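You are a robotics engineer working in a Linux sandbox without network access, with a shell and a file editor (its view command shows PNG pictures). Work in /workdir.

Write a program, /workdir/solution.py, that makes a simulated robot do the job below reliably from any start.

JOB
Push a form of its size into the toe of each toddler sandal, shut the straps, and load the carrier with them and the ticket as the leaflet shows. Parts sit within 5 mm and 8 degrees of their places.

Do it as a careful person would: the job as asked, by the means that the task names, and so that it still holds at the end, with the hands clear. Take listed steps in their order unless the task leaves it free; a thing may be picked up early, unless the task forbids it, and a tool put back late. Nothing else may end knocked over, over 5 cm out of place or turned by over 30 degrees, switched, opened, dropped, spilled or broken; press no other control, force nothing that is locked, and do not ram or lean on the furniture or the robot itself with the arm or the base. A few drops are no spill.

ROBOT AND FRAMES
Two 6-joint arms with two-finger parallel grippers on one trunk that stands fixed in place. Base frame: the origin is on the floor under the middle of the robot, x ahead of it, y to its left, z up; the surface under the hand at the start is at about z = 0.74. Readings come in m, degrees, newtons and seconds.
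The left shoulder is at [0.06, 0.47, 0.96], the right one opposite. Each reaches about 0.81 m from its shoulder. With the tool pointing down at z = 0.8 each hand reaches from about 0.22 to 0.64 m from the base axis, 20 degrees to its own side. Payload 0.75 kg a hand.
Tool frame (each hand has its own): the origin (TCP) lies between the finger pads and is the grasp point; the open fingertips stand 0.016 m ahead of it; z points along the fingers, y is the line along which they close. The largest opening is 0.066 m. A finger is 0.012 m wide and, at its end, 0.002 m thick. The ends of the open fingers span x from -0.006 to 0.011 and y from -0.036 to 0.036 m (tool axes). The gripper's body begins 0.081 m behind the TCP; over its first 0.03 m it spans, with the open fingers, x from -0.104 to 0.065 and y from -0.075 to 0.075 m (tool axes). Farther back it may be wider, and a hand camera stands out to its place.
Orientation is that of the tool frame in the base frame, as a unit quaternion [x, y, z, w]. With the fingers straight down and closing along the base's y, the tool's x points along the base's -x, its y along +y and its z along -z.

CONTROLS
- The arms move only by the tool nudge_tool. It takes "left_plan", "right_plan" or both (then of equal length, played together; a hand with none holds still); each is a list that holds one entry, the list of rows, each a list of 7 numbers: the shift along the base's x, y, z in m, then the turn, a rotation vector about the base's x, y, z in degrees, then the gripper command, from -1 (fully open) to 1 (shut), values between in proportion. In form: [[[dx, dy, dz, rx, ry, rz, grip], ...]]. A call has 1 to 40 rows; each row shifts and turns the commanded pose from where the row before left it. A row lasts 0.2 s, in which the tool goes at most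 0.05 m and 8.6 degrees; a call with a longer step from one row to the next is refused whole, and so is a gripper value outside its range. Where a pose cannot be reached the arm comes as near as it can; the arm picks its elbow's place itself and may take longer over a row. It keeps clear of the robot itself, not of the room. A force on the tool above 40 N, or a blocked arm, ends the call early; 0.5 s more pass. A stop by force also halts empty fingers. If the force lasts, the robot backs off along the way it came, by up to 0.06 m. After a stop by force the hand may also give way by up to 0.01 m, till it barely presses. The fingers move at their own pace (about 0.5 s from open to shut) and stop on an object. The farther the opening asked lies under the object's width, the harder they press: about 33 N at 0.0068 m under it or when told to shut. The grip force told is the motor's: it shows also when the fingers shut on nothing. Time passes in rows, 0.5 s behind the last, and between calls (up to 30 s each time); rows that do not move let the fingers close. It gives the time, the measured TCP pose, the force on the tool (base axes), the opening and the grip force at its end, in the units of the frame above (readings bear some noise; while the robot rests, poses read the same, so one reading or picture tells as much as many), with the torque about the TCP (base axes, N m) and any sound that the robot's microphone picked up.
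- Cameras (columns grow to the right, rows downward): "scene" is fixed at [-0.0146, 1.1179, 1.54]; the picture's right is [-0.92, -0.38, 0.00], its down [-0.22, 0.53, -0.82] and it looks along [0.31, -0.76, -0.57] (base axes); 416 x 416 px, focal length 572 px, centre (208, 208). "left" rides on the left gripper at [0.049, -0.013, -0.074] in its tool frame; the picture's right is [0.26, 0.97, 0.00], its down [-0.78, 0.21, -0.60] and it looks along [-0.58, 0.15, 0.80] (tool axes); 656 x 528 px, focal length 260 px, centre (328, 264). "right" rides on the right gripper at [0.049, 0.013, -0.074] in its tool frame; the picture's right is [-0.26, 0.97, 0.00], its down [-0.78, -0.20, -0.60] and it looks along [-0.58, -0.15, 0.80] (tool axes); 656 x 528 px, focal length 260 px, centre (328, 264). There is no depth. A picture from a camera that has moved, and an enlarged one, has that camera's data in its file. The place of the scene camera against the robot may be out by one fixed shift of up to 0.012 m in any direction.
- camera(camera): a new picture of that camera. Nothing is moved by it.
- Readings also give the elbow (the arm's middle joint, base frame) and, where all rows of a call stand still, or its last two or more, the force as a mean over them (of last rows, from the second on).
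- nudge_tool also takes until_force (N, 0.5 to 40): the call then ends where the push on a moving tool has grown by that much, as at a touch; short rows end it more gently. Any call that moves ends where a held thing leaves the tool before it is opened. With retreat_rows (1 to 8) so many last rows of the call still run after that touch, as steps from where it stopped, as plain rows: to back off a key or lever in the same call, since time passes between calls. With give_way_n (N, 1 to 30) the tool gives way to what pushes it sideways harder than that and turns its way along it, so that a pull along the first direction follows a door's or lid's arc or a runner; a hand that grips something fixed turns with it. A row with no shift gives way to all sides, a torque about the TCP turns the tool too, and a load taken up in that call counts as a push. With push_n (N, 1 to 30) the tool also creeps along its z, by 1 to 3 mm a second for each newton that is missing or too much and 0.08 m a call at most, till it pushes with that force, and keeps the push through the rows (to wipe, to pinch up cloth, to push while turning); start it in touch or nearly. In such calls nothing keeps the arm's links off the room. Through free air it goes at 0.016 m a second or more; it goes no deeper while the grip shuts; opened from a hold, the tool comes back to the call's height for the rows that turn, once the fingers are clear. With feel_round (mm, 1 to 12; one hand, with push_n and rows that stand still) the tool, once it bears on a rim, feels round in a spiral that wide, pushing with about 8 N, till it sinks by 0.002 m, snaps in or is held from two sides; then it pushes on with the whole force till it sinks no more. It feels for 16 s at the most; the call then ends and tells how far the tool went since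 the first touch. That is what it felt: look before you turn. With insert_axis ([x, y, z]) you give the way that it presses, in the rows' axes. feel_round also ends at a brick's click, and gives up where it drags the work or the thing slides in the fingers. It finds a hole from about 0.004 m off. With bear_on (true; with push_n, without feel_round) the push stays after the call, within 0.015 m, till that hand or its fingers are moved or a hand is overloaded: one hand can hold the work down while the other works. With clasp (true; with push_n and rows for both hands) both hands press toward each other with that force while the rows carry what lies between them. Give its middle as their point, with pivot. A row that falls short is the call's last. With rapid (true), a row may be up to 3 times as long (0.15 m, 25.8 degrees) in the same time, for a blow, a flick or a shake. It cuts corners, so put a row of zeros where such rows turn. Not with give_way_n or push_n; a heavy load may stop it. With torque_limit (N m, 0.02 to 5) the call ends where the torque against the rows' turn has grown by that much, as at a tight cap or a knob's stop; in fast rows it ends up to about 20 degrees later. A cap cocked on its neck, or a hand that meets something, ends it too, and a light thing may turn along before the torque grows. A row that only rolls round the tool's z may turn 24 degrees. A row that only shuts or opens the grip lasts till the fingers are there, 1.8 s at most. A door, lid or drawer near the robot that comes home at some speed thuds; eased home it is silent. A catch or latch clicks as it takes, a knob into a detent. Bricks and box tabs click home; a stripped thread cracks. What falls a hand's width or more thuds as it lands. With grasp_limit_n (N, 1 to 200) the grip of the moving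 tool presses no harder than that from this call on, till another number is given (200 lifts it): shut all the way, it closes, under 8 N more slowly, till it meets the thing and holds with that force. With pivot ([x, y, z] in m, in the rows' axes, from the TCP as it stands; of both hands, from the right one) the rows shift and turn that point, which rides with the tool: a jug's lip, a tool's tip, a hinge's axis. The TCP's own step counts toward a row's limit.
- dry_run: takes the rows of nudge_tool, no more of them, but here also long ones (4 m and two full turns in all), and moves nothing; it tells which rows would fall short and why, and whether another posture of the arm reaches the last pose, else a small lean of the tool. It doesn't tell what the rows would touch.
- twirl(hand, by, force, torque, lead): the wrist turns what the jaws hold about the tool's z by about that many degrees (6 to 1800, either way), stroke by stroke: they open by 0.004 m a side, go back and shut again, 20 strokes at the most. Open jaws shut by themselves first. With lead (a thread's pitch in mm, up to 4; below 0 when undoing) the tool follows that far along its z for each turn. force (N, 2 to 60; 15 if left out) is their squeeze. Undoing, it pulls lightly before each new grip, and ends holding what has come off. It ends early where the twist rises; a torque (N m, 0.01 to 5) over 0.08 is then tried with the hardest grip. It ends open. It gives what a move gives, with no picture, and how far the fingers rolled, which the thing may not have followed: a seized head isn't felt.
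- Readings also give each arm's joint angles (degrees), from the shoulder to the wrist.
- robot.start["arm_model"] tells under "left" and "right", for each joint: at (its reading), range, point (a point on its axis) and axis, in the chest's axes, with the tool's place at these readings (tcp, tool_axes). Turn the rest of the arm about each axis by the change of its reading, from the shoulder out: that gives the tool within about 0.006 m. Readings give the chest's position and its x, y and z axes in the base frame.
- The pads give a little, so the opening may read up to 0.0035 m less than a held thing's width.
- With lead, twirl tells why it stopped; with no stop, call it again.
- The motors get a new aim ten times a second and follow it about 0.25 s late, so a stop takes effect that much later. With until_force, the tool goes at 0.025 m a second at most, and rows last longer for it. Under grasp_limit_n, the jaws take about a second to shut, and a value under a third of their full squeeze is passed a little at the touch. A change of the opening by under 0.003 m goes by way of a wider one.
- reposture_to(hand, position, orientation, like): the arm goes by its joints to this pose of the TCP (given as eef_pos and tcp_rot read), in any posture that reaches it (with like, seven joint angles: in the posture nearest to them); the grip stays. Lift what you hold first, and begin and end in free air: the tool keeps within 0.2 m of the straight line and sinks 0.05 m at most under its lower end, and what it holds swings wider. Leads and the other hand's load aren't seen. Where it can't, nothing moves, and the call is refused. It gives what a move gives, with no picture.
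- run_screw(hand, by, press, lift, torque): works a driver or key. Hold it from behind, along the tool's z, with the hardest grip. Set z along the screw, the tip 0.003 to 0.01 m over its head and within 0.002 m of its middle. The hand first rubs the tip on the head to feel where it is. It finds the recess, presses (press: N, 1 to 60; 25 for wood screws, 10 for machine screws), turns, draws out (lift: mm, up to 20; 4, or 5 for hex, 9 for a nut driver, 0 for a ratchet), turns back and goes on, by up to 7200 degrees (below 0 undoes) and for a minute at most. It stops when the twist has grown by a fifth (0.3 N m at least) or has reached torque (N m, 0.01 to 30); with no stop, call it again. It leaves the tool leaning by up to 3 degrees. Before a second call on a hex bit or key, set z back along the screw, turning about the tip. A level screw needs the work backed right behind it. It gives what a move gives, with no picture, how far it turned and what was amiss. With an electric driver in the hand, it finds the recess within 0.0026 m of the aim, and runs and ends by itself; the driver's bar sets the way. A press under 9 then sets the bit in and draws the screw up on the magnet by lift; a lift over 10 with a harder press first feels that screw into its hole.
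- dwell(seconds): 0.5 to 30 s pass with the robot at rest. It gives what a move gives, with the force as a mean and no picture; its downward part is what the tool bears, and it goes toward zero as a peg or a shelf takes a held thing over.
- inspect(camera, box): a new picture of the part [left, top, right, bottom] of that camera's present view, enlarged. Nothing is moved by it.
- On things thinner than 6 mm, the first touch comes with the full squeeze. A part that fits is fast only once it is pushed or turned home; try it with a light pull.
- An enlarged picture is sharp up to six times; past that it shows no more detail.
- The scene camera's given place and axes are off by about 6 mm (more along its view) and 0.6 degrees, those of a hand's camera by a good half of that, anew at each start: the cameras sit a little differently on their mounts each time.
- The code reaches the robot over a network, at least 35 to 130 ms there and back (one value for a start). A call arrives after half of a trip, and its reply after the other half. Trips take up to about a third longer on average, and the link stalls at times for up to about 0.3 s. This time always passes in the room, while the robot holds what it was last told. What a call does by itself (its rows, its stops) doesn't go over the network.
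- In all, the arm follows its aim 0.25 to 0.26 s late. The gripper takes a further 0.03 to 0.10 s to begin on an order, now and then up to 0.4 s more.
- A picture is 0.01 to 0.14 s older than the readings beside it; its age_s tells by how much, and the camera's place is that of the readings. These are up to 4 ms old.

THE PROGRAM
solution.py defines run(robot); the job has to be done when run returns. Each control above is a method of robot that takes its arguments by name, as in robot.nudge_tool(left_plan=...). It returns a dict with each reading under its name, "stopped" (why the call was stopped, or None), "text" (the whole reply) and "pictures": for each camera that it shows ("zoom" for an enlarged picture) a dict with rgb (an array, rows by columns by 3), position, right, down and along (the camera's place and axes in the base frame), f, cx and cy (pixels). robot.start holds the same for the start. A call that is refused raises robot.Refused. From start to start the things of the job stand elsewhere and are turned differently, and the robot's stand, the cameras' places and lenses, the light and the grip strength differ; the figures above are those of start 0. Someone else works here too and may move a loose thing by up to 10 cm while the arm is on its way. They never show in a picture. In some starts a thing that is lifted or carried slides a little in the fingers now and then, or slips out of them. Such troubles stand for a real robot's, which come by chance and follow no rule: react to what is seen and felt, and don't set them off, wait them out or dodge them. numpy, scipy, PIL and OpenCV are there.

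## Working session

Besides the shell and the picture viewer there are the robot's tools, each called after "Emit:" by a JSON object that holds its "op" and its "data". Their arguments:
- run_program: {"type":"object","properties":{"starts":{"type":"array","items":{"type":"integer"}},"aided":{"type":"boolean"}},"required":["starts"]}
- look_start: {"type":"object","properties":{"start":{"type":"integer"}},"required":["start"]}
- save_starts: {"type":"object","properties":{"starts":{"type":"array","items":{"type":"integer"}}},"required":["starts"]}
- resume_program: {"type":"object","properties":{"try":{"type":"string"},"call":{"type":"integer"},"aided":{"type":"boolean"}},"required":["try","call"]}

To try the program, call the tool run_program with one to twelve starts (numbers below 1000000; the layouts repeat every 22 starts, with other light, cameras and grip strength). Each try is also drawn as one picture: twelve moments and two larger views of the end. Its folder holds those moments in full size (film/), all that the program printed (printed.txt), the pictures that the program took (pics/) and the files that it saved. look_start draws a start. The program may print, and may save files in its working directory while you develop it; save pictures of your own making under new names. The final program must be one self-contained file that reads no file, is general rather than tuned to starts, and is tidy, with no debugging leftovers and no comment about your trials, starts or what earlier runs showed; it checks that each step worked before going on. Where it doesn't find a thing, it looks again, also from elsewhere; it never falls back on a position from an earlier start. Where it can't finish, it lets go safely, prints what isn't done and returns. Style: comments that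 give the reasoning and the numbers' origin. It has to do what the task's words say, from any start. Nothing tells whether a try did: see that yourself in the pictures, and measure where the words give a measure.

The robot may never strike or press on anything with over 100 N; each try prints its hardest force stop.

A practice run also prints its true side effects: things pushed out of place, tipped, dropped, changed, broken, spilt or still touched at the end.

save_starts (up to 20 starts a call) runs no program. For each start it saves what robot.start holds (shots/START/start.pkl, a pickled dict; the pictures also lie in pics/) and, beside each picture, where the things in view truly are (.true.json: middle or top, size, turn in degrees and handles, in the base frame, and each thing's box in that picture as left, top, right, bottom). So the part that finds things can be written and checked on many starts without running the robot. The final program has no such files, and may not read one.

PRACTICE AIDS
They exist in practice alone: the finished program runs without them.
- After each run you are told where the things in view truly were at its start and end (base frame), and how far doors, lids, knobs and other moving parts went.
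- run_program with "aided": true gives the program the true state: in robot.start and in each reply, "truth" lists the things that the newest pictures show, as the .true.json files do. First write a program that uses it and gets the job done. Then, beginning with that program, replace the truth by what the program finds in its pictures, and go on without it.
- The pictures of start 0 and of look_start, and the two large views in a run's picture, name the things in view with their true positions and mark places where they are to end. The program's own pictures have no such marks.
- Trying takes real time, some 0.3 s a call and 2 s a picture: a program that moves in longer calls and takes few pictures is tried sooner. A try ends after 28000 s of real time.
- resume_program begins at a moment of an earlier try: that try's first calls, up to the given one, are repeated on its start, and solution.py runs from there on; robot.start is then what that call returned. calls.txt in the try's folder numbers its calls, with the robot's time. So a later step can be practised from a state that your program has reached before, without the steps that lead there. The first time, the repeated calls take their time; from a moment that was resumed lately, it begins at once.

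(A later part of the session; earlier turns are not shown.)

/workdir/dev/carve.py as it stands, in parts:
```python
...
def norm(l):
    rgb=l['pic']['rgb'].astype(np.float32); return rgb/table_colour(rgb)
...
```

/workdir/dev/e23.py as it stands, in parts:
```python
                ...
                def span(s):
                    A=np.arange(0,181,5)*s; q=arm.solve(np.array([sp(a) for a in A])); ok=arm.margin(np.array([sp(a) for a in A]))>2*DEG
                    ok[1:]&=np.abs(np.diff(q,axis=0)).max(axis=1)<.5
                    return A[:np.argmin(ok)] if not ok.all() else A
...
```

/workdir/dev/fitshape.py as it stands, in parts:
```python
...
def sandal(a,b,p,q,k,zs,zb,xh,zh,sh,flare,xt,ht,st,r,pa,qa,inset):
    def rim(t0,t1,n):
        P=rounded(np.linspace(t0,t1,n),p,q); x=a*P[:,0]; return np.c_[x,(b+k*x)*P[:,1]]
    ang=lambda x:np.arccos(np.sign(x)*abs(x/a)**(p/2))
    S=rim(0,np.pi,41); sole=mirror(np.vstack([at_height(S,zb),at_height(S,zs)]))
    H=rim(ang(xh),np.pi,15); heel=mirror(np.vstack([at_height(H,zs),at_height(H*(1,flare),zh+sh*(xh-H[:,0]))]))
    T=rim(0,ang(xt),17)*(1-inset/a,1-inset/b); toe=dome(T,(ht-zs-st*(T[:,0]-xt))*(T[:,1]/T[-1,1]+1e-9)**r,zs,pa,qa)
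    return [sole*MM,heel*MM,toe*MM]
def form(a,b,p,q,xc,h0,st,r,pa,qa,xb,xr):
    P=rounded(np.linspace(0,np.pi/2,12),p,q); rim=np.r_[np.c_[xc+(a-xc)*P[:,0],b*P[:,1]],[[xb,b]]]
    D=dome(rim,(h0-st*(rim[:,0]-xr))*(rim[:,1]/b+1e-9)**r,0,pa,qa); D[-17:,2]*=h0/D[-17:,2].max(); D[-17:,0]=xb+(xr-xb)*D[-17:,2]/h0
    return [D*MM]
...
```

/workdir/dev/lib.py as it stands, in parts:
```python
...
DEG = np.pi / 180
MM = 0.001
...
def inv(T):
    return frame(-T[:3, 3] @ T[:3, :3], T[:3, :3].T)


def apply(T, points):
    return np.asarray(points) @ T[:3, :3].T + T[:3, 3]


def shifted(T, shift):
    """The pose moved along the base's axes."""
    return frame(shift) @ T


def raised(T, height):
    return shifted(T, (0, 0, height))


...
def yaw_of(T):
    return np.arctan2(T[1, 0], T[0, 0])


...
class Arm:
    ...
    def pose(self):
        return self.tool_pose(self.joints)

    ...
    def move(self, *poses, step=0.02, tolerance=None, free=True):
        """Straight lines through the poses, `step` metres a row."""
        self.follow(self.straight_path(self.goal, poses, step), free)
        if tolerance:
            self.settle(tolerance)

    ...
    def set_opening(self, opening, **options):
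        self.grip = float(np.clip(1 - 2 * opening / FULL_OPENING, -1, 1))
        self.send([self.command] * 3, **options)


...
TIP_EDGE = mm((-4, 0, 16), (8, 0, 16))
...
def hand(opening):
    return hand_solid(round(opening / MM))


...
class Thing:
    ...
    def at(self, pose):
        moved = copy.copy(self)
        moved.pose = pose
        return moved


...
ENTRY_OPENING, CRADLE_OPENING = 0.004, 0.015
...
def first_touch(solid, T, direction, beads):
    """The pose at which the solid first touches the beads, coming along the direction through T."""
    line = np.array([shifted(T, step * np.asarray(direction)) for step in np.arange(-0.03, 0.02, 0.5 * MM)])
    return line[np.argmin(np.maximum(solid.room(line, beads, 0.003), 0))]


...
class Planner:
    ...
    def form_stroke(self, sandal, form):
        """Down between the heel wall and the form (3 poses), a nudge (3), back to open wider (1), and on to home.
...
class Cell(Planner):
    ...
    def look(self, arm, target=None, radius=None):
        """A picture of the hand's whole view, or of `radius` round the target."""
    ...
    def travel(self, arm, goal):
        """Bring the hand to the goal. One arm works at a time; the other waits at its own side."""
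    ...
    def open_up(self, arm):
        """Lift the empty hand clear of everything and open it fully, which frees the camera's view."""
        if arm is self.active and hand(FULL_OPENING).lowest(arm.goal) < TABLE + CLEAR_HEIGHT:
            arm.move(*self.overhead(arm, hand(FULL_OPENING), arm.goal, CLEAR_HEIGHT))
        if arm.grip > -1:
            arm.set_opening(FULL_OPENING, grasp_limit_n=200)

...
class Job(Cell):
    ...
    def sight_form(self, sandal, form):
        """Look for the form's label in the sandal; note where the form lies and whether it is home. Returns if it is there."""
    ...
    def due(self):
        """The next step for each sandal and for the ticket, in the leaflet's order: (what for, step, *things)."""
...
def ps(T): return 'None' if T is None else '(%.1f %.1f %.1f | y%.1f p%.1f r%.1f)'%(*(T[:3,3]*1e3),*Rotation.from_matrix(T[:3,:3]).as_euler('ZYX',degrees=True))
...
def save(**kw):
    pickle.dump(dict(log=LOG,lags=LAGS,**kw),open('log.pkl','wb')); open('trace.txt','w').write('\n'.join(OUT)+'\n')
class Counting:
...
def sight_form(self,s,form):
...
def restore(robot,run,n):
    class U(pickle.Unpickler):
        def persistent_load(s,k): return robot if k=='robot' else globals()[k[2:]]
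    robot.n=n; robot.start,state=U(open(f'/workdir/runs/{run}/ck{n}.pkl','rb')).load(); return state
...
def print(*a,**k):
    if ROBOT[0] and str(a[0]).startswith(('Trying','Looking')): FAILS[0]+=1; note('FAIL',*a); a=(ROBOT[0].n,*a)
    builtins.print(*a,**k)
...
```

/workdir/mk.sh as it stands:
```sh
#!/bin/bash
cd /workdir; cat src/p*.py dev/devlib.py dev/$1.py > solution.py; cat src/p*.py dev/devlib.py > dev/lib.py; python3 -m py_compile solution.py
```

View /workdir/tmp/m.png

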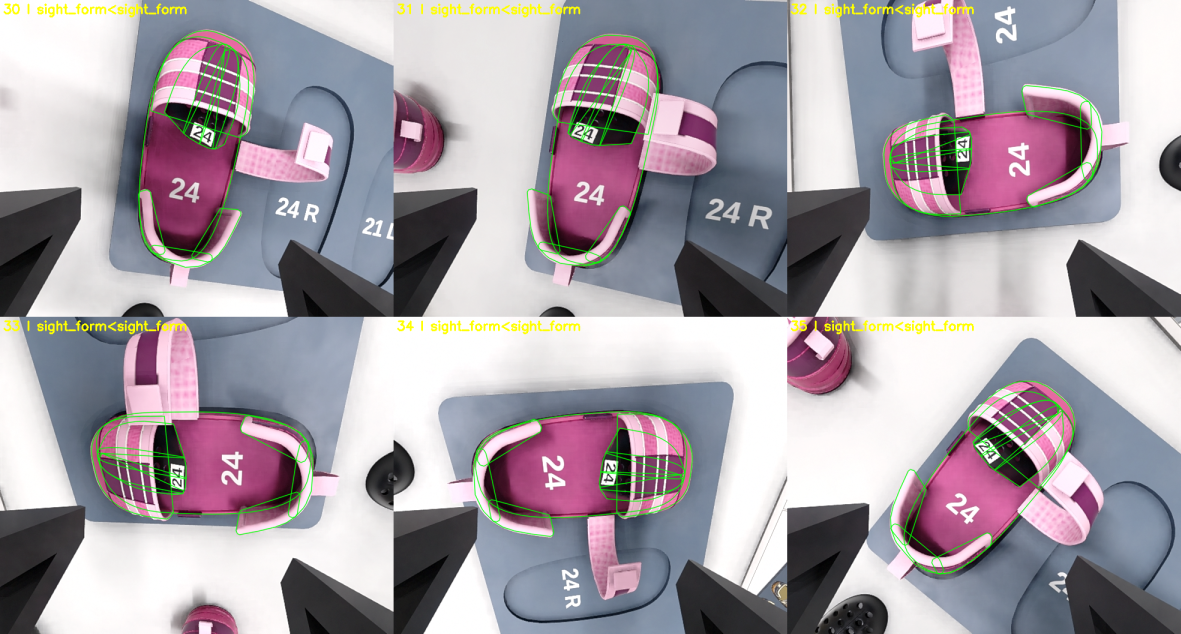

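```bash
cd /workdir/dev && cat > ps2.py <<'E'
import numpy as np,sys
D=np.pi/180
PY=np.array([0,7.9,12.3,15.6,25.6,40]); PX=np.array([-37.5,-36.8,-34.9,-31.5,-20.4,40.])
def sim(st,path,mu,cof=-2,rho=24,smooth=False):
    """st (N,3) x,y,psi ; path: list of (hx,hy,hpsi,half) arrays, fine steps"""
    x,y,p=[a.copy() for a in st.T]; prev=None
    for hx,hy,hp,half in path:
        cur=[(hx-s*half*np.sin(hp),hy+s*half*np.cos(hp)) for s in (1,-1)]
        if prev is None: prev=cur
        lam=np.zeros((2,2,len(x))); v=np.zeros((3,len(x))); C=[]
        for (fx,fy),(gx,gy) in zip(cur,prev):
            c,s=np.cos(p),np.sin(p); lx=c*(fx-x)+s*(fy-y); ly=-s*(fx-x)+c*(fy-y)
            if smooth: f=-37.5+0.0215*ly**2; sl=0.043*ly
            else:
                f=np.interp(abs(ly),PY,PX); sl=np.sign(ly)*(np.interp(abs(ly)+.1,PY,PX)-f)/.1
            n=np.array([np.ones_like(sl),-sl])/np.hypot(1,sl); pen=(lx-f)*n[0]
            t=np.array([-n[1],n[0]]); dl=np.array([c*(fx-gx)+s*(fy-gy),-s*(fx-gx)+c*(fy-gy)])
            J=lambda d:np.array([d[0],d[1],((lx-cof)*d[1]-ly*d[0])/rho])
            C.append((J(n),J(t),pen,(dl*t).sum(0)))
        for _ in range(25):
            for k,(Jn,Jt,pen,dt) in enumerate(C):
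                new=np.maximum(lam[k,0]+(pen-(Jn*v).sum(0))/(Jn*Jn).sum(0),0); v+=Jn*(new-lam[k,0]); lam[k,0]=new
                new=np.clip(lam[k,1]+(dt-(Jt*v).sum(0))/(Jt*Jt).sum(0),-mu*new,mu*new); v+=Jt*(new-lam[k,1]); lam[k,1]=new
        w=v[2]/rho; vx,vy=v[0],v[1]-cof*w
        x+=np.cos(p)*vx-np.sin(p)*vy; y+=np.sin(p)*vx+np.cos(p)*vy; p+=w; prev=cur
    return np.c_[x,y,p]
def seg(a,b,half,hp,n=30):
    return [(a[0]+(b[0]-a[0])*t,a[1]+(b[1]-a[1])*t,hp,half) for t in np.linspace(0,1,n)]
def run(st,yr,op,mode,mu,dy=0,dp=0,nudge=20,**k):
    x=st[:,0]-37.5; h=op/2+.9; z=np.zeros(len(x))
    if mode=='now': hp=z+dp; a=(x+22,yr+dy); m=(x+nudge,yr+dy); e=(z+4,z+dy)
    else:
        hp=-yr/(77.5-x)*mode[0]+dp; sl=-yr/(77.5-x)*mode[1]; L=lambda X:(X,yr+dy+sl*(X-x)); a=L(x+nudge+1); m=L(x+nudge); e=L(z+4)
    s=sim(st,seg((x-1,yr+dy),m,2.9,hp,25),mu,**k)
    return sim(s,seg((x+nudge-5,a[1]),a,h,hp,8)+seg(a,e,h,hp,40),mu,**k)
if __name__=='__main__':
    # true x,y,yaw ; est y,yaw ; final y,yaw
    Dt=np.array([[-9.1,-.9,0,-5,-6.4,-3.5,-8],[-11.2,-5.9,2,-5.4,.9,-2.6,-11],[-7.9,-1.1,2,-1.8,2.4,-2.2,0],[-6.1,1.1,-3,1,-2.6,-1.8,-6],[-8.8,-3.4,-4,-4.2,-5.4,-3.7,8],[-9,4.6,0,4.9,1.2,2.6,-6],
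    [-11.1,-4.9,0,-5.2,-.4,-4.8,5],[-9.9,7.1,3,7.1,2.3,5.2,-2],[-8.3,-2,0,-2.1,-.3,-.7,-3],[-8.3,6,1,7.1,1.4,5,-4],[-3.8,-2.8,1,-2.3,1.7,-2.6,-7],[-5.1,1.1,1,1.6,.9,.2,-5],[-6.1,-2,2,-2.2,2,-1.4,7],[-7.8,4.9,0,4.3,-.2,3.5,-5],
    [-8,-2,0,-3.7,-.6,0,-6],[-9.1,5,0,4.7,-.3,1.8,4],[-8.2,-5,-2,-4.5,-1.9,-2.5,2],[-8.3,5,0,5.6,0,4.7,-3],[-10.1,-2.9,-6,-2.9,-4.9,-3.6,1],[-10,6,1,6.8,2.3,3,-2],[-7.3,1,-2,1.6,1,1,-7],[-9.8,-2.3,0,-1.8,-.3,-2.2,0],[-5.1,1.2,4,1.1,2.8,-.2,0],[-5.1,-1.9,-5,-1.7,-4.2,-2.3,4]])
    st=Dt[:,:3]*(1,1,D); yr=Dt[:,3]-37.5*np.sin(Dt[:,4]*D)
    for sm in 0,1:
      for mu in 0,.1,.2,.4,1:
        r=run(st,yr,15,'now',mu,smooth=sm); print(sm,mu,'rms y %.1f yaw %.1f corr %.2f'%(np.std(r[:,1]-Dt[:,5]),np.std(r[:,2]/D-Dt[:,6]),np.corrcoef(r[:,2],Dt[:,6])[0,1]),(r[:,2]/D).round().astype(int))
    print(Dt[:,6].astype(int), Dt[:,5].std(), Dt[:,6].std())
    rng=np.random.default_rng(0); N=1500
    st=np.c_[rng.normal(-8,2,N),rng.normal(-3.5,2.2,N),rng.normal(0,2.5,N)*D]; yr=st[:,1]-37.5*st[:,2]; dy=rng.normal(0,1.3,N); dp=rng.normal(0,1,N)*D
    for mode in 'now',(0,0),(1,1),(0,1),(1,2):
      for op in 8,12,15,20,24,30:
        o=''
        for sm,mu in (0,.1),(1,.1),(0,.6),(1,.6):
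            r=run(st,yr,op,mode,mu,dy,dp,smooth=sm); n=r[:,1]+37.5*r[:,2]
            o+=' | in %.2f nose>7 %.3f yaw %.1f'%(np.mean((abs(r[:,1])<4.2)&(abs(r[:,2])<6*D)),np.mean(abs(n)>7),np.sqrt(np.mean(r[:,2]**2))/D)
        print(mode,op,o,flush=True)
E
OMP_NUM_THREADS=1 python3 ps2.py
```

```text
0 0 rms y 2.2 yaw 10.4 corr -0.12 [ -1  -8  10  -9 -14   7  -8  14  -3   8  -5   1   9   7  -5   7 -12   7
 -16   8   0  -2  10 -12]
0 0.1 rms y 2.7 yaw 6.4 corr -0.22 [ 0  4 -4 -4 -5 -1 -1  4  0  4  0  1  1  0 -4  0 -2  4 -6  1 -4  4  4 -5]
0 0.2 rms y 2.8 yaw 5.4 corr -0.13 [ 0  3 -2 -2 -2 -1  0  1  0  2  0  1  0 -1 -3  0  0  2 -2  0 -3  2  2 -3]
0 0.4 rms y 3.0 yaw 5.3 corr -0.08 [ 1  3 -2  0  1 -2 -1  1  1  2  0  2 -1 -2 -3 -1  2  2 -2 -1 -3  2  1  0]
0 1 rms y 2.9 yaw 5.2 corr -0.02 [ 0  3 -2  0  1 -2 -1  1  0  2 -1  2 -1 -2 -3 -1  2  2 -2 -1 -3  2  1  0]
1 0 rms y 2.0 yaw 9.0 corr -0.28 [ -1  -3   3  -4 -11   5  -5  12  -2   7  -1   3   2   5  -1   5  -9   4
 -13   8  -2  -3   8 -10]
1 0.1 rms y 2.8 yaw 6.0 corr -0.25 [ 0  3  1 -2 -4 -1  0  2  0  2  0  1  1 -1 -1 -1 -1  1 -6  0 -4  2  3 -5]
1 0.2 rms y 2.9 yaw 5.1 corr 0.02 [ 0  3 -2 -1  1 -1  0  1  0  2  0  1  0 -1 -3  0  1  2 -1  0 -3  2  1  0]
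1 0.4 rms y 2.9 yaw 5.1 corr 0.01 [ 1  3 -3  0  1 -1  0  1  1  2  0  1 -1 -1 -3  0  1  1 -1  0 -3  1  1  0]
1 1 rms y 2.9 yaw 5.0 corr 0.07 [ 0  3 -3  0  1 -1  0  1  0  2  0  1 -1 -1 -3  0  1  1 -1  0 -3  1  1  0]
[ -8 -11   0  -6   8  -6   5  -2  -3  -4  -7  -5   7  -5  -6   4   2  -3
   1  -2  -7   0   0   4] 2.9349161212697186 4.904646323187388
now 8  | in 0.92 nose>7 0.099 yaw 3.2 | in 0.91 nose>7 0.120 yaw 3.5 | in 0.92 nose>7 0.105 yaw 3.3 | in 0.87 nose>7 0.165 yaw 3.9
now 12  | in 0.95 nose>7 0.049 yaw 2.8 | in 0.96 nose>7 0.047 yaw 2.9 | in 0.97 nose>7 0.049 yaw 2.6 | in 0.92 nose>7 0.112 yaw 3.4
now 15  | in 0.95 nose>7 0.055 yaw 3.6 | in 0.96 nose>7 0.027 yaw 2.9 | in 0.97 nose>7 0.055 yaw 3.0 | in 0.94 nose>7 0.085 yaw 3.2
now 20  | in 0.94 nose>7 0.037 yaw 3.0 | in 0.95 nose>7 0.014 yaw 2.9 | in 0.91 nose>7 0.117 yaw 3.5 | in 0.94 nose>7 0.079 yaw 3.2
now 24  | in 0.83 nose>7 0.122 yaw 4.2 | in 0.95 nose>7 0.011 yaw 2.9 | in 0.80 nose>7 0.231 yaw 4.6 | in 0.93 nose>7 0.085 yaw 3.3
now 30  | in 0.93 nose>7 0.021 yaw 3.2 | in 0.96 nose>7 0.007 yaw 2.8 | in 0.83 nose>7 0.175 yaw 4.3 | in 0.93 nose>7 0.077 yaw 3.4
(0, 0) 8  | in 0.57 nose>7 0.131 yaw 2.4 | in 0.54 nose>7 0.201 yaw 3.2 | in 0.57 nose>7 0.131 yaw 2.4 | in 0.54 nose>7 0.199 yaw 3.2
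(0, 0) 12  | in 0.58 nose>7 0.163 yaw 2.5 | in 0.57 nose>7 0.156 yaw 2.7 | in 0.58 nose>7 0.143 yaw 2.1 | in 0.54 nose>7 0.219 yaw 3.0
(0, 0) 15  | in 0.55 nose>7 0.214 yaw 3.6 | in 0.56 nose>7 0.129 yaw 2.8 | in 0.56 nose>7 0.217 yaw 2.8 | in 0.54 nose>7 0.225 yaw 3.0
(0, 0) 20  | in 0.54 nose>7 0.132 yaw 2.9 | in 0.55 nose>7 0.123 yaw 3.0 | in 0.51 nose>7 0.257 yaw 3.4 | in 0.54 nose>7 0.245 yaw 3.1
(0, 0) 24  | in 0.46 nose>7 0.178 yaw 4.3 | in 0.55 nose>7 0.119 yaw 3.0 | in 0.46 nose>7 0.341 yaw 4.5 | in 0.54 nose>7 0.256 yaw 3.2
(0, 0) 30  | in 0.52 nose>7 0.111 yaw 3.7 | in 0.56 nose>7 0.116 yaw 2.8 | in 0.48 nose>7 0.323 yaw 4.1 | in 0.53 nose>7 0.257 yaw 3.2
(1, 1) 8  | in 0.93 nose>7 0.039 yaw 2.9 | in 0.84 nose>7 0.086 yaw 3.4 | in 0.93 nose>7 0.039 yaw 2.9 | in 0.83 nose>7 0.085 yaw 3.5
(1, 1) 12  | in 0.92 nose>7 0.025 yaw 3.1 | in 0.91 nose>7 0.041 yaw 2.8 | in 0.94 nose>7 0.024 yaw 2.9 | in 0.83 nose>7 0.073 yaw 3.6
(1, 1) 15  | in 0.81 nose>7 0.039 yaw 3.9 | in 0.91 nose>7 0.025 yaw 2.8 | in 0.85 nose>7 0.032 yaw 3.5 | in 0.82 nose>7 0.067 yaw 3.7
(1, 1) 20  | in 0.90 nose>7 0.047 yaw 3.0 | in 0.91 nose>7 0.018 yaw 2.9 | in 0.80 nose>7 0.111 yaw 4.1 | in 0.81 nose>7 0.075 yaw 3.9
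(1, 1) 24  | in 0.74 nose>7 0.161 yaw 4.1 | in 0.91 nose>7 0.015 yaw 2.9 | in 0.62 nose>7 0.229 yaw 5.1 | in 0.81 nose>7 0.077 yaw 4.0
(1, 1) 30  | in 0.85 nose>7 0.043 yaw 3.5 | in 0.92 nose>7 0.011 yaw 2.8 | in 0.65 nose>7 0.182 yaw 4.8 | in 0.80 nose>7 0.074 yaw 4.1
(0, 1) 8  | in 0.81 nose>7 0.073 yaw 2.2 | in 0.75 nose>7 0.130 yaw 3.0 | in 0.81 nose>7 0.073 yaw 2.2 | in 0.75 nose>7 0.150 yaw 3.0
(0, 1) 12  | in 0.82 nose>7 0.085 yaw 2.4 | in 0.80 nose>7 0.079 yaw 2.6 | in 0.83 nose>7 0.067 yaw 2.0 | in 0.76 nose>7 0.146 yaw 3.0
(0, 1) 15  | in 0.77 nose>7 0.149 yaw 3.6 | in 0.80 nose>7 0.063 yaw 2.6 | in 0.78 nose>7 0.121 yaw 2.8 | in 0.76 nose>7 0.143 yaw 3.1
(0, 1) 20  | in 0.79 nose>7 0.063 yaw 2.7 | in 0.80 nose>7 0.051 yaw 2.8 | in 0.73 nose>7 0.159 yaw 3.4 | in 0.76 nose>7 0.146 yaw 3.2
(0, 1) 24  | in 0.66 nose>7 0.149 yaw 3.9 | in 0.80 nose>7 0.047 yaw 2.8 | in 0.62 nose>7 0.255 yaw 4.6 | in 0.76 nose>7 0.143 yaw 3.2
(0, 1) 30  | in 0.75 nose>7 0.067 yaw 3.4 | in 0.80 nose>7 0.040 yaw 2.6 | in 0.65 nose>7 0.211 yaw 4.1 | in 0.76 nose>7 0.129 yaw 3.3
(1, 2) 8  | in 0.94 nose>7 0.061 yaw 3.0 | in 0.91 nose>7 0.092 yaw 3.4 | in 0.94 nose>7 0.061 yaw 3.0 | in 0.91 nose>7 0.093 yaw 3.4
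(1, 2) 12  | in 0.96 nose>7 0.039 yaw 2.9 | in 0.95 nose>7 0.051 yaw 2.9 | in 0.96 nose>7 0.037 yaw 2.8 | in 0.92 nose>7 0.079 yaw 3.4
(1, 2) 15  | in 0.90 nose>7 0.063 yaw 3.7 | in 0.97 nose>7 0.029 yaw 2.7 | in 0.93 nose>7 0.054 yaw 3.3 | in 0.92 nose>7 0.075 yaw 3.5
(1, 2) 20  | in 0.95 nose>7 0.045 yaw 2.9 | in 0.96 nose>7 0.020 yaw 2.9 | in 0.87 nose>7 0.117 yaw 3.9 | in 0.87 nose>7 0.099 yaw 3.8
(1, 2) 24  | in 0.78 nose>7 0.145 yaw 4.3 | in 0.96 nose>7 0.011 yaw 2.8 | in 0.73 nose>7 0.251 yaw 5.1 | in 0.85 nose>7 0.109 yaw 4.1
(1, 2) 30  | in 0.90 nose>7 0.038 yaw 3.7 | in 0.97 nose>7 0.003 yaw 2.7 | in 0.70 nose>7 0.245 yaw 5.2 | in 0.82 nose>7 0.115 yaw 4.4
```

```bash
cd /workdir && cat > dev/e27.py <<'E'
CASES={}
RESUME=('050_start45',129)
def tf(j,arm,s,tag):
    j.look(arm); tr=j.robot.truth or []
    T=sorted([t for t in tr if 'toe form' in t['name']],key=lambda t:np.linalg.norm(np.subtract(t['centre'],s.pose[:3,3])))
    if T:
        d=apply(inv(s.pose),np.array(T[0]['centre']))*1e3; h=inv(s.pose)@arm.pose; tip=apply(h,TIP_EDGE.mean(axis=0))*1e3
        yaw=(T[0]['yaw']+90-yaw_of(s.pose)/DEG+180)%360-180
        builtins.print('%s form %.1f %.1f z%.1f yaw %.0f tilt %d rear %.1f | tip %.1f %.1f %.1f op %.1f'%(tag,*d,yaw,T[0]['tilt'],d[1]-37.5*s.scale*np.sin(yaw*DEG),*tip,arm.opening*1e3))
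def shove(self,sandal,form,beyond):
    opening, ahead = CRADLE_OPENING * sandal.scale, sandal.pose[:3, 0]
    _, arm, way = self.form_stroke(sandal, form)
    end = shifted(first_touch(hand(opening), way[-1], ahead, form.at(sandal.form_home).beads), beyond * ahead)
    builtins.print(ps(inv(sandal.pose)@way[2]),ps(inv(sandal.pose)@end))
    self.open_up(arm); arm.set_opening(ENTRY_OPENING); self.travel(arm, way[0])
    arm.move(way[1], step=0.006, tolerance=0.0013)
    for k in range(2,7): arm.move(way[k], step=0.003, free=False); tf(self,arm,sandal,k)
    arm.set_opening(opening); tf(self,arm,sandal,'open')
    arm.move(way[7],step=.004,free=False); tf(self,arm,sandal,7)
    for u in np.linspace(0,1,7)[1:]:
        arm.move(shifted(way[7],u*(end[:3,3]-way[7][:3,3])),step=.004,free=False); tf(self,arm,sandal,'%.2f'%u)
    arm.move(shifted(end, -0.012 * ahead), raised(shifted(end, -0.016 * ahead), 0.035), step=0.008); tf(self,arm,sandal,'out')
def run(robot):
    robot=Counting(robot); j,_=restore(robot,*RESUME)
    try:
        s=next(j.due())[2]; j.sight_form(s,s.form); builtins.print(ps(s.form.pose))
        shove(j,s,s.form.at(s.pose@s.form.pose),.004)
    finally: save()
E
./mk.sh e27
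```

```text
(no output)
```

Emit:
{"op": "resume_program", "data": {"try": "050_start45", "call": 129, "aided": true}}

```text
start 45: the program ran to its end; ended at 485 s after 38 calls; force stops 0; side effects: none; picture: runs/051_start45/film.png
truly, at the start (base frame, m): sandal carrier middle [0.585, 0.023, 0.754], turned -87.0 degrees; pink left toddler sandal middle [0.402, -0.355, 0.77], turned 178.0 degrees; large toe form middle [0.403, 0.188, 0.757], turned -93.0 degrees; pink right toddler sandal middle [0.556, 0.408, 0.77], turned 1.0 degrees; large toe form middle [0.385, -0.057, 0.757], turned 81.0 degrees; yellow left toddler sandal middle [0.63, -0.315, 0.767], turned -8.0 degrees; small toe form middle [0.345, 0.065, 0.756], turned -115.0 degrees; yellow right toddler sandal middle [0.363, 0.376, 0.767], turned -111.0 degrees; small toe form middle [0.4, -0.165, 0.756], turned 86.0 degrees; lot ticket middle [0.737, -0.292, 0.785], turned -85.0 degrees; pink left toddler sandal strap middle [0.338, -0.368, 0.797], turned to 95.1 degrees (shut 0.0, open 125.0); yellow right toddler sandal strap middle [0.396, 0.424, 0.79], turned to 95.1 degrees (shut 0.0, open 125.0); pink right toddler sandal strap middle [0.493, 0.422, 0.796], turned to 95.1 degrees (shut 0.0, open 125.0); yellow left toddler sandal strap middle [0.688, -0.31, 0.791], turned to 95.0 degrees (shut 0.0, open 125.0)
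truly, at the end (base frame, m): sandal carrier middle [0.585, 0.023, 0.754], turned -87.0 degrees; pink left toddler sandal middle [0.561, 0.181, 0.778], turned -87.0 degrees; large toe form middle [0.403, 0.188, 0.757], turned -93.0 degrees; pink right toddler sandal middle [0.556, 0.408, 0.77], turned 1.0 degrees; large toe form middle [0.608, 0.179, 0.779], turned -83.0 degrees; yellow left toddler sandal middle [0.63, -0.315, 0.767], turned -8.0 degrees; small toe form middle [0.345, 0.065, 0.756], turned -115.0 degrees; yellow right toddler sandal middle [0.363, 0.376, 0.767], turned -111.0 degrees; small toe form middle [0.4, -0.165, 0.756], turned 86.0 degrees; lot ticket middle [0.737, -0.292, 0.785], turned -85.0 degrees; pink left toddler sandal strap middle [0.58, 0.117, 0.804], turned to 96.8 degrees (shut 0.0, open 125.0); pink right toddler sandal strap middle [0.493, 0.422, 0.796], turned to 95.1 degrees (shut 0.0, open 125.0); yellow right toddler sandal strap middle [0.396, 0.424, 0.79], turned to 95.1 degrees (shut 0.0, open 125.0); leaflet middle [0.849, 0.059, 0.873], turned -96.0 degrees
truly, parts that move: pink left toddler sandal strap turns from 0 (shut) to 125 (open) degrees: 95.1 at the start, 95.1 to 96.8 on the way, 96.8 at the end; yellow right toddler sandal strap turns from 0 (shut) to 125 (open) degrees: 95.1 at the start, 95.1 to 95.1 on the way, 95.1 at the end; pink right toddler sandal strap turns from 0 (shut) to 125 (open) degrees: 95.1 at the start, 95.1 to 95.1 on the way, 95.1 at the end; yellow left toddler sandal strap turns from 0 (shut) to 125 (open) degrees: 95 at the start, 95 to 95 on the way, 95 at the end
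(-10.6 -5.5 12.5 | y0.6 p0.0 r0.0)
(-59.7 -5.8 59.1 | y-0.0 p10.0 r180.0) (-3.2 0.0 51.4 | y-0.0 p-10.0 r180.0)
2 form -12.2 -5.9 z32.0 yaw 1 tilt 0 rear -6.7 | tip -60.2 -7.0 43.2 op 4.0
3 form -10.2 -6.0 z32.0 yaw 1 tilt 0 rear -6.8 | tip -53.6 -6.9 40.6 op 4.1
4 form -3.2 -6.4 z32.0 yaw 1 tilt 0 rear -7.2 | tip -45.7 -6.8 36.7 op 4.0
5 form 7.8 -6.9 z32.0 yaw 0 tilt 0 rear -7.1 | tip -34.6 -6.2 36.1 op 4.0
6 form 7.8 -6.9 z32.0 yaw 0 tilt 0 rear -7.1 | tip -38.5 -6.6 36.0 op 4.0
open form 7.8 -6.9 z32.0 yaw 0 tilt 0 rear -7.1 | tip -38.5 -6.6 36.3 op 15.0
7 form 9.8 -7.0 z32.0 yaw 0 tilt 0 rear -7.1 | tip -32.5 -6.6 36.2 op 15.0
0.17 form 15.9 -6.3 z32.0 yaw 0 tilt 0 rear -6.4 | tip -26.3 -5.0 36.4 op 15.0
0.33 form 21.9 -6.6 z32.0 yaw 0 tilt 0 rear -6.7 | tip -20.3 -3.9 36.2 op 15.0
0.50 form 26.9 -5.8 z32.0 yaw 2 tilt 0 rear -7.3 | tip -14.8 -3.1 36.7 op 15.0
0.67 form 32.9 -5.1 z32.0 yaw 3 tilt 0 rear -7.2 | tip -8.8 -2.6 36.8 op 15.0
0.83 form 38.9 -5.4 z32.0 yaw 3 tilt 0 rear -7.5 | tip -2.6 -1.8 36.8 op 15.0
1.00 form 41.9 -5.5 z32.0 yaw 4 tilt 0 rear -8.3 | tip 0.0 -2.1 36.3 op 15.0
out form 40.9 -5.5 z32.0 yaw 4 tilt 0 rear -8.3 | tip -14.6 -0.7 72.0 op 15.0
```

```bash
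cd /workdir && python3 - <<'E'
import sys; sys.path.insert(0,'dev'); from ed import *
span('dev/e27.py',"    for k in range(2,7)","    arm.move(shifted(end, -0.012","""    arm.move(*way[2:7], step=0.003, free=False); arm.set_opening(opening); tf(self,arm,sandal,'open')
    arm.move(*way[7:-1], shifted(end,-.007*ahead), step=0.004, free=False); tf(self,arm,sandal,-3)
    for u in 0,2,4,6,8:
        arm.move(shifted(end,(u-4)*MM*ahead),step=.004,free=False); tf(self,arm,sandal,u)
""")
E
./mk.sh e27; for s in 3 45 5 57 18 17 20 7; do grep -A9 "shove sandal" runs/050_start$s/trace.txt | grep -E "lag shove.*op 0.01|sight sight_form|   form " | awk '/lag shove/{l=$0; sub(/.*push_form /,"",l); sub(/\].*/,"",l); k=1} /sight sight_form/&&k==1{d=$0; sub(/.* d \(/,"",d); sub(/ p.*/,"",d); k=2} /form \(/&&k==2{t=$0; sub(/.*true/,"",t); print l" | "d" |"t; k=0}'; done
```

```text
[1.4 0.3 2.  | 2.7 -0.3 0.0 | y-0.4 | (39.9 -3.5 1.0) y-8 tilt 0
[-0.7 -1.7 -0.8 | 2.0 -0.2 0.0 | y-0.2 | (39.9 -2.6 1.0) y-11 tilt 0
[-2.3 -0.7 -0.2 | 2.9 0.5 0.0 | y0.1 | (40.6 -2.2 1.0) y0 tilt 0
[-2.8 -1.4 -1.  | 1.9 0.8 0.0 | y-0.2 | (37.7 -1.8 1.0) y-6 tilt 0
[-2.3 -0.4 -0.5 | 1.9 -0.1 0.0 | y-0.3 | (38.3 1.3 1.0) y-9 tilt 0
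[-2.8 -2.5 -0.4 | 5.2 -0.3 0.0 | y-0.4 | (38.5 -0.7 1.0) y-7 tilt 0
[-1.8 -0.9  1.  | 0.3 1.5 0.0 | y-1.2 | (36.0 -3.7 0.0) y8 tilt 0
[-0.1  1.5  0.8 | 0.7 -0.0 0.0 | y-0.1 | (35.8 2.6 0.0) y-6 tilt 0
[-1.1 -2.8  0.4 | 3.2 -0.5 0.0 | y-0.1 | (40.9 -4.8 1.0) y5 tilt 0
[-2.6 -1.4  0.1 | 2.1 -0.6 0.0 | y0.1 | (40.1 5.2 1.0) y-2 tilt 0
[-2.6 -0.8 -0.5 | 0.2 -0.3 0.0 | y0.2 | (35.7 -0.7 0.0) y-3 tilt 0
[-3.   2.6  0.4 | 1.1 0.5 0.0 | y-0.0 | (36.7 5.0 0.0) y-4 tilt 0
[-2.3 -0.3 -0.2 | 2.5 0.3 0.0 | y-0.5 | (41.3 -2.6 1.0) y-7 tilt 0
[-1.4 -1.6 -2.  | 3.4 -1.3 0.0 | y-0.4 | (39.1 0.2 1.0) y-5 tilt 0
[-1.7 -2.4  1.  | 0.5 -0.4 0.0 | y0.7 | (35.0 -1.4 0.0) y7 tilt 0
[-1.7  2.4 -1.4 | 1.8 0.6 0.0 | y-0.1 | (36.6 3.5 0.0) y-5 tilt 0
[-0.6 -0.5 -0.1 | 0.2 0.4 0.0 | y-0.1 | (40.0 0.0 1.0) y-6 tilt 0
[-1.7 -2.3 -4.9 | 0.4 0.0 0.0 | y0.2 | (40.0 1.8 1.0) y4 tilt 0
[-0.7  0.9  0.2 | 0.4 2.0 0.0 | y2.9 | (36.7 -2.5 0.0) y2 tilt 0
[-0.3 -0.  -1.1 | 3.1 -0.3 0.0 | y-0.6 | (36.7 4.7 0.0) y-3 tilt 0
[2.7 0.4 3.2 | 1.0 -1.5 0.0 | y0.6 | (39.9 -3.6 1.0) y1 tilt 0
[3.1 0.3 2.1 | 1.6 0.3 0.0 | y-0.2 | (40.0 3.0 1.0) y-2 tilt 0
[2.3 1.3 2.8 | 1.0 -0.7 0.0 | y0.6 | (35.7 1.0 0.0) y-7 tilt 0
[-0.6 -0.7  0.3 | 4.2 0.7 0.0 | y-0.4 | (39.5 -2.2 1.0) y0 tilt 0
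[-3.1 -2.8  0.1 | 2.4 -0.9 0.0 | y-0.5 | (39.3 -0.2 1.0) y0 tilt 0
[-0.8 -0.7  0.2 | 1.2 -0.6 0.0 | y0.5 | (36.1 -2.3 0.0) y4 tilt 0
```

Emit:
{"op": "resume_program", "data": {"try": "050_start45", "call": 129, "aided": true}}

```text
start 45: the program ran to its end; ended at 480 s after 27 calls; force stops 0; side effects: none; picture: runs/052_start45/film.png
truly, at the start (base frame, m): sandal carrier middle [0.585, 0.023, 0.754], turned -87.0 degrees; pink left toddler sandal middle [0.402, -0.355, 0.77], turned 178.0 degrees; large toe form middle [0.403, 0.188, 0.757], turned -93.0 degrees; pink right toddler sandal middle [0.556, 0.408, 0.77], turned 1.0 degrees; large toe form middle [0.385, -0.057, 0.757], turned 81.0 degrees; yellow left toddler sandal middle [0.63, -0.315, 0.767], turned -8.0 degrees; small toe form middle [0.345, 0.065, 0.756], turned -115.0 degrees; yellow right toddler sandal middle [0.363, 0.376, 0.767], turned -111.0 degrees; small toe form middle [0.4, -0.165, 0.756], turned 86.0 degrees; lot ticket middle [0.737, -0.292, 0.785], turned -85.0 degrees; pink left toddler sandal strap middle [0.338, -0.368, 0.797], turned to 95.1 degrees (shut 0.0, open 125.0); yellow right toddler sandal strap middle [0.396, 0.424, 0.79], turned to 95.1 degrees (shut 0.0, open 125.0); pink right toddler sandal strap middle [0.493, 0.422, 0.796], turned to 95.1 degrees (shut 0.0, open 125.0); yellow left toddler sandal strap middle [0.688, -0.31, 0.791], turned to 95.0 degrees (shut 0.0, open 125.0)
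truly, at the end (base frame, m): sandal carrier middle [0.588, 0.023, 0.754], turned -88.0 degrees; pink left toddler sandal middle [0.565, 0.179, 0.778], turned -87.0 degrees; large toe form middle [0.403, 0.188, 0.757], turned -93.0 degrees; pink right toddler sandal middle [0.556, 0.408, 0.77], turned 1.0 degrees; large toe form middle [0.613, 0.18, 0.779], turned -98.0 degrees; yellow left toddler sandal middle [0.63, -0.315, 0.767], turned -8.0 degrees; small toe form middle [0.345, 0.065, 0.756], turned -115.0 degrees; yellow right toddler sandal middle [0.363, 0.376, 0.767], turned -111.0 degrees; small toe form middle [0.4, -0.165, 0.756], turned 86.0 degrees; lot ticket middle [0.737, -0.292, 0.785], turned -85.0 degrees; pink left toddler sandal strap middle [0.584, 0.116, 0.804], turned to 96.7 degrees (shut 0.0, open 125.0); pink right toddler sandal strap middle [0.493, 0.422, 0.796], turned to 95.1 degrees (shut 0.0, open 125.0); yellow right toddler sandal strap middle [0.396, 0.424, 0.79], turned to 95.1 degrees (shut 0.0, open 125.0); leaflet middle [0.849, 0.059, 0.873], turned -96.0 degrees
truly, parts that move: pink left toddler sandal strap turns from 0 (shut) to 125 (open) degrees: 95.1 at the start, 95.1 to 96.7 on the way, 96.7 at the end; yellow right toddler sandal strap turns from 0 (shut) to 125 (open) degrees: 95.1 at the start, 95.1 to 95.1 on the way, 95.1 at the end; pink right toddler sandal strap turns from 0 (shut) to 125 (open) degrees: 95.1 at the start, 95.1 to 95.1 on the way, 95.1 at the end; yellow left toddler sandal strap turns from 0 (shut) to 125 (open) degrees: 95 at the start, 95 to 95 on the way, 95 at the end
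(-10.5 -5.3 12.5 | y0.6 p0.0 r0.0)
(-59.6 -5.7 59.1 | y-0.0 p10.0 r180.0) (-3.2 0.0 51.4 | y-0.0 p-10.0 r180.0)
open form 6.9 -5.8 z32.0 yaw 0 tilt 0 rear -5.9 | tip -38.9 -6.1 35.7 op 15.1
-3 form 35.1 -2.2 z32.0 yaw -10 tilt 0 rear 4.2 | tip -6.3 -0.2 35.1 op 15.1
0 form 38.1 -2.4 z32.0 yaw -11 tilt 0 rear 4.7 | tip -3.0 0.0 35.3 op 15.1
2 form 40.1 -2.5 z32.0 yaw -11 tilt 0 rear 4.6 | tip -0.9 -0.0 35.4 op 15.2
4 form 42.0 -3.6 z32.0 yaw -12 tilt 0 rear 4.1 | tip 1.1 -0.5 35.6 op 15.1
6 form 43.0 -3.6 z32.0 yaw -12 tilt 0 rear 4.1 | tip 2.1 -0.4 35.6 op 15.2
8 form 46.0 -4.8 z32.0 yaw -11 tilt 0 rear 2.3 | tip 4.9 -1.9 35.6 op 15.2
out form 46.0 -4.8 z32.0 yaw -11 tilt 0 rear 2.3 | tip -13.1 -0.1 71.1 op 15.1
```

```bash
cd /workdir/dev && cat sh.py | head -30; python3 sh.py 051_start45 3 0.62 2 4 5 8 10 13; cat ../src/p2_arm.py
```

```text
from vw import *
import glob
def lastrun(): return sorted(glob.glob('/workdir/runs/[0-9]*'))[-1].split('/')[-1]
def load(run):
    D=pickle.load(open(f'/workdir/runs/{run}/log.pkl','rb'))
    for l in D['log']:
        if l['pic']['rgb'].ndim<3: l['pic']['rgb']=cv2.imdecode(l['pic']['rgb'],1)
    return D
def draw(l,g=1,i=''):
    im=(255*(l['pic']['rgb'][...,::-1]/255)**g).astype(np.uint8)
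    for P in l.get('ov',[]): cv2.polylines(im,[(cv2.convexHull(projl(l,P).astype(np.float32)).clip(-3000,3000)*16-8).astype(np.int32)],True,(0,255,0),1,cv2.LINE_AA,4)
    cv2.putText(im,'%s %s %s'%(i,l['arm'][0],l['tag']),(5,22),0,.7,(0,255,255),2); return im
if __name__=='__main__':
    run=lastrun() if sys.argv[1]=='-' else sys.argv[1]
    L=load(run)['log']; A=sys.argv[4:]
    def ok(i,l):
        for a in A:
            if a[0].isdigit():
                lo,_,hi=a.partition('-')
                if int(lo)<=i<=int(hi or lo): return True
            elif l['tag'].startswith(a): return True
        return not A
    S=[draw(l,.8,i) for i,l in enumerate(L) if ok(i,l)]
    mont(S,'/workdir/tmp/m.png',int(sys.argv[2]),float(sys.argv[3])); print(run,len(S),'of',len(L))
051_start45 6 of 16


# ---------------------------------------------------------------- the arms

# Link sizes, worked out from robot.start["arm_model"]; the upper arm is cranked.
UPPER_ARM, CRANK, FOREARM, HAND = 0.30585, 11.23 * DEG, 0.3, 0.1997
JOINTS = [0, 1, 3, 4, 5, 6]         # the third of the seven readings is a dummy
# Working range of the joints: some degrees inside their stops, and away from the straight
# elbow and the straight wrist, where small steps of the tool need large ones of the joints.
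JOINT_LOW = np.array([-120, -60, 22, -150, 10, -168]) * DEG
JOINT_HIGH = np.array([120, 68, 145, 150, 120, 168]) * DEG
# Expected size of the errors that calibration solves for, in the order of Arm.errors:
# joint zeros, camera shift and turn on its mount, shift and tilt of the arm's foot.
ERROR_SIZES = np.r_[np.array([1.5, 1.5, 1.5, 4, 2, 2]) * DEG, [4 * MM] * 3, [0.4 * DEG] * 3,
                    [5 * MM] * 3, [0.4 * DEG] * 2]
# The joints are soft: they sag under the arm's weight (per N m) and stick inside a band
# (at no load, and per N m). Measured by stepping each joint to and fro in free air.
SAG = np.array([0, 0.17, 0.095, 0.65, 0.35, 0]) * DEG
STICK = np.array([0.2, 0.6, 0.57, 0.1, 0.22, 0.28]) * DEG
STICK_PER_LOAD = np.array([0, 0.085, 0, 0, 0, 0]) * DEG
SCATTER = np.repeat([0.8 * MM, 0.2 * DEG], 3)       # of the tool's pose, when all that is made up for
ROW_SHIFT, ROW_TURN = 0.049, 8.4 * DEG      # just inside what one row may do
FULL_OPENING = 0.066


class Arm:
    """One arm: calibrated kinematics, and moves that make up for sag and friction.

    Poses are true tool poses in the table's frame; joint angles are as the motors read them.
    """

    def __init__(self, robot, name):
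        self.robot, self.name, self.reply = robot, name, robot.start
        self.side = 1 if name == "left" else -1
        model = robot.start["arm_model"][name]
        self.shoulder = np.add(robot.start["chest position"], model["point"][1])
        self.errors = np.zeros(len(ERROR_SIZES))
        self.joints = np.array(model["at"])[JOINTS] * DEG
        self.mount = inv(self.ideal_pose(self.joints)) @ stated_camera_pose(robot.start["pictures"][name])
        self.wanted = self.joints.copy()
        self.command = self.ideal_pose(self.joints - SAG * self.weight_torques(self.joints))
        self.slack = np.zeros(6)            # the side of its friction band that each joint is on, -1 to 1
        self.stick = STICK.copy()
        # Covariance of the errors of the two things that are learnt on the way: command and stick.
        self.doubt = np.diag(np.r_[5 * SCATTER, [0.1 * DEG] * 6] ** 2)
        self.grip = -1.0
        self.clicks = 0                     # heard during this arm's moves
        self.whites = []                    # the table's colour in this hand's pictures

    # -- kinematics

    def links(self, q):
        """Elbow, wrist and the orientations of shoulder, forearm, wrist and tool."""
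        s = -self.side
        turret = rot(2, s * q[0])
        elbow = self.shoulder + UPPER_ARM * turret @ rot(1, q[1] + CRANK)[:, 2]
        forearm = turret @ rot(1, q[1] + q[2]) @ rot(2, s * q[3])
        tool = forearm @ rot(1, q[4]) @ rot(2, s * q[5])
        return elbow, elbow + FOREARM * forearm[:, 2], turret, forearm, tool

    def ideal_pose(self, q):
        _, wrist, _, _, tool = self.links(q)
        return frame(wrist + HAND * tool[:, 2], tool)

    def ideal_joints(self, T):
        """Inverse of ideal_pose with the elbow up, for a pose or an array of them; NaN when out of reach."""
        s = -self.side
        x, y, z = np.moveaxis(T[..., :3, 3] - HAND * T[..., :3, 2] - self.shoulder, -1, 0)
        cosine = (x * x + y * y + z * z - UPPER_ARM ** 2 - FOREARM ** 2) / (2 * UPPER_ARM * FOREARM)
        bend, azimuth = np.arccos(np.where(np.abs(cosine) <= 1, cosine, np.nan)), np.arctan2(y, x)
        upper = np.arctan2(np.hypot(x, y), z) - np.arctan2(FOREARM * np.sin(bend), UPPER_ARM + FOREARM * cosine)
        ca, sa, cp, sp = np.cos(azimuth), np.sin(azimuth), np.cos(upper + bend), np.sin(upper + bend)
        forearm = np.array([[ca * cp, sa * cp, -sp], [-sa, ca, 0 * ca], [ca * sp, sa * sp, cp]])
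        M = np.einsum("ij...,...jk->ik...", forearm, T[..., :3, :3])
        return np.stack([s * azimuth, upper - CRANK, bend + CRANK, s * np.arctan2(M[1, 2], M[0, 2]),
                         np.arccos(np.clip(M[2, 2], -1, 1)), s * np.arctan2(M[2, 1], -M[2, 0])], axis=-1)

    def foot(self, errors):
        tilt = exp_rot([errors[15], errors[16], 0])
        return frame(self.shoulder + errors[12:15] - tilt @ self.shoulder, tilt)

    def tool_pose(self, q, errors=None):
        errors = self.errors if errors is None else errors
        return self.foot(errors) @ self.ideal_pose(q + errors[:6])

    def camera_mount(self, errors=None):
        errors = self.errors if errors is None else errors
        return frame(self.mount[:3, 3] + errors[6:9], exp_rot(errors[9:12]) @ self.mount[:3, :3])

    def camera_pose(self, q, errors=None):
        return self.tool_pose(q, errors) @ self.camera_mount(errors)

    def solve(self, poses):
        """Joint readings that put the tool at the poses."""
        return self.ideal_joints(inv(self.foot(self.errors)) @ poses) - self.errors[:6]

    def margin(self, poses):
        """How far the joints are inside their working range at the poses; negative outside it."""
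        q = self.solve(poses)
        return np.nan_to_num(np.minimum(q - JOINT_LOW, JOINT_HIGH - q).min(axis=-1), nan=-1.0)

    def weight_torques(self, q):
        """Gravity's torque on each joint, from rough link masses (the scale is absorbed in SAG)."""
        elbow, wrist, turret, forearm, tool = self.links(q)
        hand = (0.9, wrist + tool @ (-0.01, 0, 0.09))
        lower = (0.75, elbow + 0.6 * (wrist - elbow))
        upper = (0.8, self.shoulder + 0.7 * (elbow - self.shoulder))

        def about(axis, point, *loads):
            lever = sum(mass * (centre - point) for mass, centre in loads)
            return 9.81 * (axis[1] * lever[0] - axis[0] * lever[1])

        return np.array([0, about(turret[:, 1], self.shoulder, upper, lower, hand),
                         about(turret[:, 1], elbow, lower, hand), about(-self.side * forearm[:, 2], wrist, hand),
                         about(forearm[:, 1], wrist, hand), 0])

    # -- readings

    @property
    def pose(self):
        return self.tool_pose(self.joints)

    @property
    def goal(self):
        """Where the last move was meant to end."""
        return self.tool_pose(self.wanted)

    @property
    def opening(self):
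        return self.reply[self.name + "_opening"]

    def take_reading(self, reply):
        self.reply = reply
        self.clicks += any("heard" in line and "click" in line for line in reply["text"].splitlines())
        coarse = np.array(reply[self.name + "_joint angles"])[JOINTS] * DEG
        # The position is told more finely than the joint angles, so the angles are worked back from it.
        q = self.ideal_joints(frame(reply[self.name + "_eef_pos"], self.ideal_pose(coarse)[:3, :3]))
        self.joints = q if np.abs(q - coarse).max() < 1 * DEG else coarse

    # -- moves

    def send(self, commands, **options):
        """Play commanded poses, one a row, split where a row would be too long."""
        rows, last = [], self.command
        for T in commands:
            shift, turn = T[:3, 3] - last[:3, 3], log_rot(T[:3, :3] @ last[:3, :3].T)
            parts = int(max(np.linalg.norm(shift) / ROW_SHIFT, np.linalg.norm(turn) / ROW_TURN)) + 1
            rows += [[*(shift / parts).tolist(), *(turn / parts / DEG).tolist(), self.grip]] * parts
            last = T
        self.command = last
        for first in range(0, len(rows), 40):
            try:
                reply = self.robot.nudge_tool(**{self.name + "_plan": [rows[first:first + 40]]}, **options)
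            except self.robot.Refused as refusal:
                reply = dict(self.reply, stopped=str(refusal), text="")
            self.take_reading(reply)
            if reply["stopped"]:
                self.rebase()
                raise Failed(f"the {self.name} arm was stopped: {reply['stopped']}")

    def rebase(self):
        """After a stop the robot holds about the pose that it reads; the next free move tells how nearly."""
        self.command = self.ideal_pose(self.joints)
        self.wanted, self.slack = self.joints.copy(), np.zeros(6)
        self.doubt[:6, :6] += np.diag((15 * SCATTER) ** 2)

    def lead(self, q):
        """The joint command that brings the joints to q: ahead by the sag and by the friction band."""
        load = self.weight_torques(q)
        return q - SAG * load + self.slack * (self.stick + STICK_PER_LOAD * np.abs(load))

    def follow(self, path, free=True, band=1.0):
        """Run through joint angles, one set a row. In free air the lag that is left over is learnt."""
        commands, last = [], self.joints
        for q in path:
            self.slack = np.clip(self.slack + (q - last) / (0.04 * DEG), -band, band)
            commands.append(self.ideal_pose(self.lead(q)))
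            last = q
        self.wanted = last
        self.send(commands + commands[-1:])
        if free:
            self.learn()

    def learn(self):
        """One step of a Kalman filter on the tool's miss, which errors of command and stick add up to."""
        wanted = self.ideal_pose(self.wanted)
        per_joint = [difference(self.ideal_pose(self.wanted + 1e-4 * step), wanted) / 1e-4 for step in np.eye(6)]
        slopes = np.c_[np.eye(6), -np.transpose(per_joint) * self.slack]
        self.doubt[:6, :6] += np.diag((0.5 * SCATTER) ** 2)
        spread = slopes @ self.doubt @ slopes.T + np.diag(SCATTER ** 2)
        miss = difference(self.ideal_pose(self.joints), wanted)
        # A miss of over three standard deviations is likelier a touch, so it counts the less the larger it is.
        spread *= max(miss @ np.linalg.solve(spread, miss) / 9, 1)
        gain = self.doubt @ slopes.T @ np.linalg.inv(spread)
        x = gain @ miss
        self.command = frame(self.command[:3, 3] + x[:3], exp_rot(x[3:6]) @ self.command[:3, :3])
        self.stick += x[6:]
        self.doubt -= gain @ slopes @ self.doubt

    def settle(self, tolerance):
        """Close in on the goal until the tool is within the tolerance; its height counts half."""
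        misses = []
        for _ in range(7):
            miss = difference(self.pose, self.goal)
            if np.linalg.norm(miss * (1, 1, 0.5, 0.05, 0.05, 0.1)) < tolerance:
                break
            # In free air a miss stays under 8 mm and does not last. Any other is a touch: pushing on would lean on something.
            misses.append(miss[:3])
            if np.linalg.norm(miss[:3]) > 0.012 or len(misses) > 2 and min(misses[-3:] @ unit(miss[:3])) > 0.0045:
                raise Failed(f"something is in the way of the {self.name} hand")
            self.follow([self.wanted], band=0.75)       # a joint that is led across its whole band overshoots

    def straight_path(self, last, poses, step):
        rows = []
        for T in poses:
            distance, angle = gap(last, T)
            count = int(max(distance / step, angle / min(8 * step, 7 * DEG))) + 1
            rows += [between(last, T, (k + 1) / count) for k in range(count)]
            last = T
        if self.margin(rows).min() < -2 * DEG:
            raise Failed(f"the {self.name} arm cannot reach along its way")
        return list(self.solve(rows))

    def move(self, *poses, step=0.02, tolerance=None, free=True):
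        """Straight lines through the poses, `step` metres a row."""
        self.follow(self.straight_path(self.goal, poses, step), free)
        if tolerance:
            self.settle(tolerance)

    def joint_path(self, start, end, step=0.035):
        """Joint angles blended from start to end, easing in and out."""
        swing = np.abs(end - start)
        count = int(max(swing @ (0.6, 0.6, 0.4, 0.15, 0.2, 0) / step, np.linalg.norm(swing[2:]) / (6.5 * DEG))) + 3
        speeds = np.minimum(np.minimum(np.arange(count), np.arange(count)[::-1]) + 1, 3)
        return [start + share * (end - start) for share in np.cumsum(speeds) / speeds.sum()]

    def swing(self, T):
        """By the joints to T; only for poses high above the table."""
        if self.margin(T) < 0:
            raise Failed(f"the {self.name} arm cannot reach its lookout")
        self.follow(self.joint_path(self.wanted, self.solve(T)))

    def set_opening(self, opening, **options):
        self.grip = float(np.clip(1 - 2 * opening / FULL_OPENING, -1, 1))
        self.send([self.command] * 3, **options)
```

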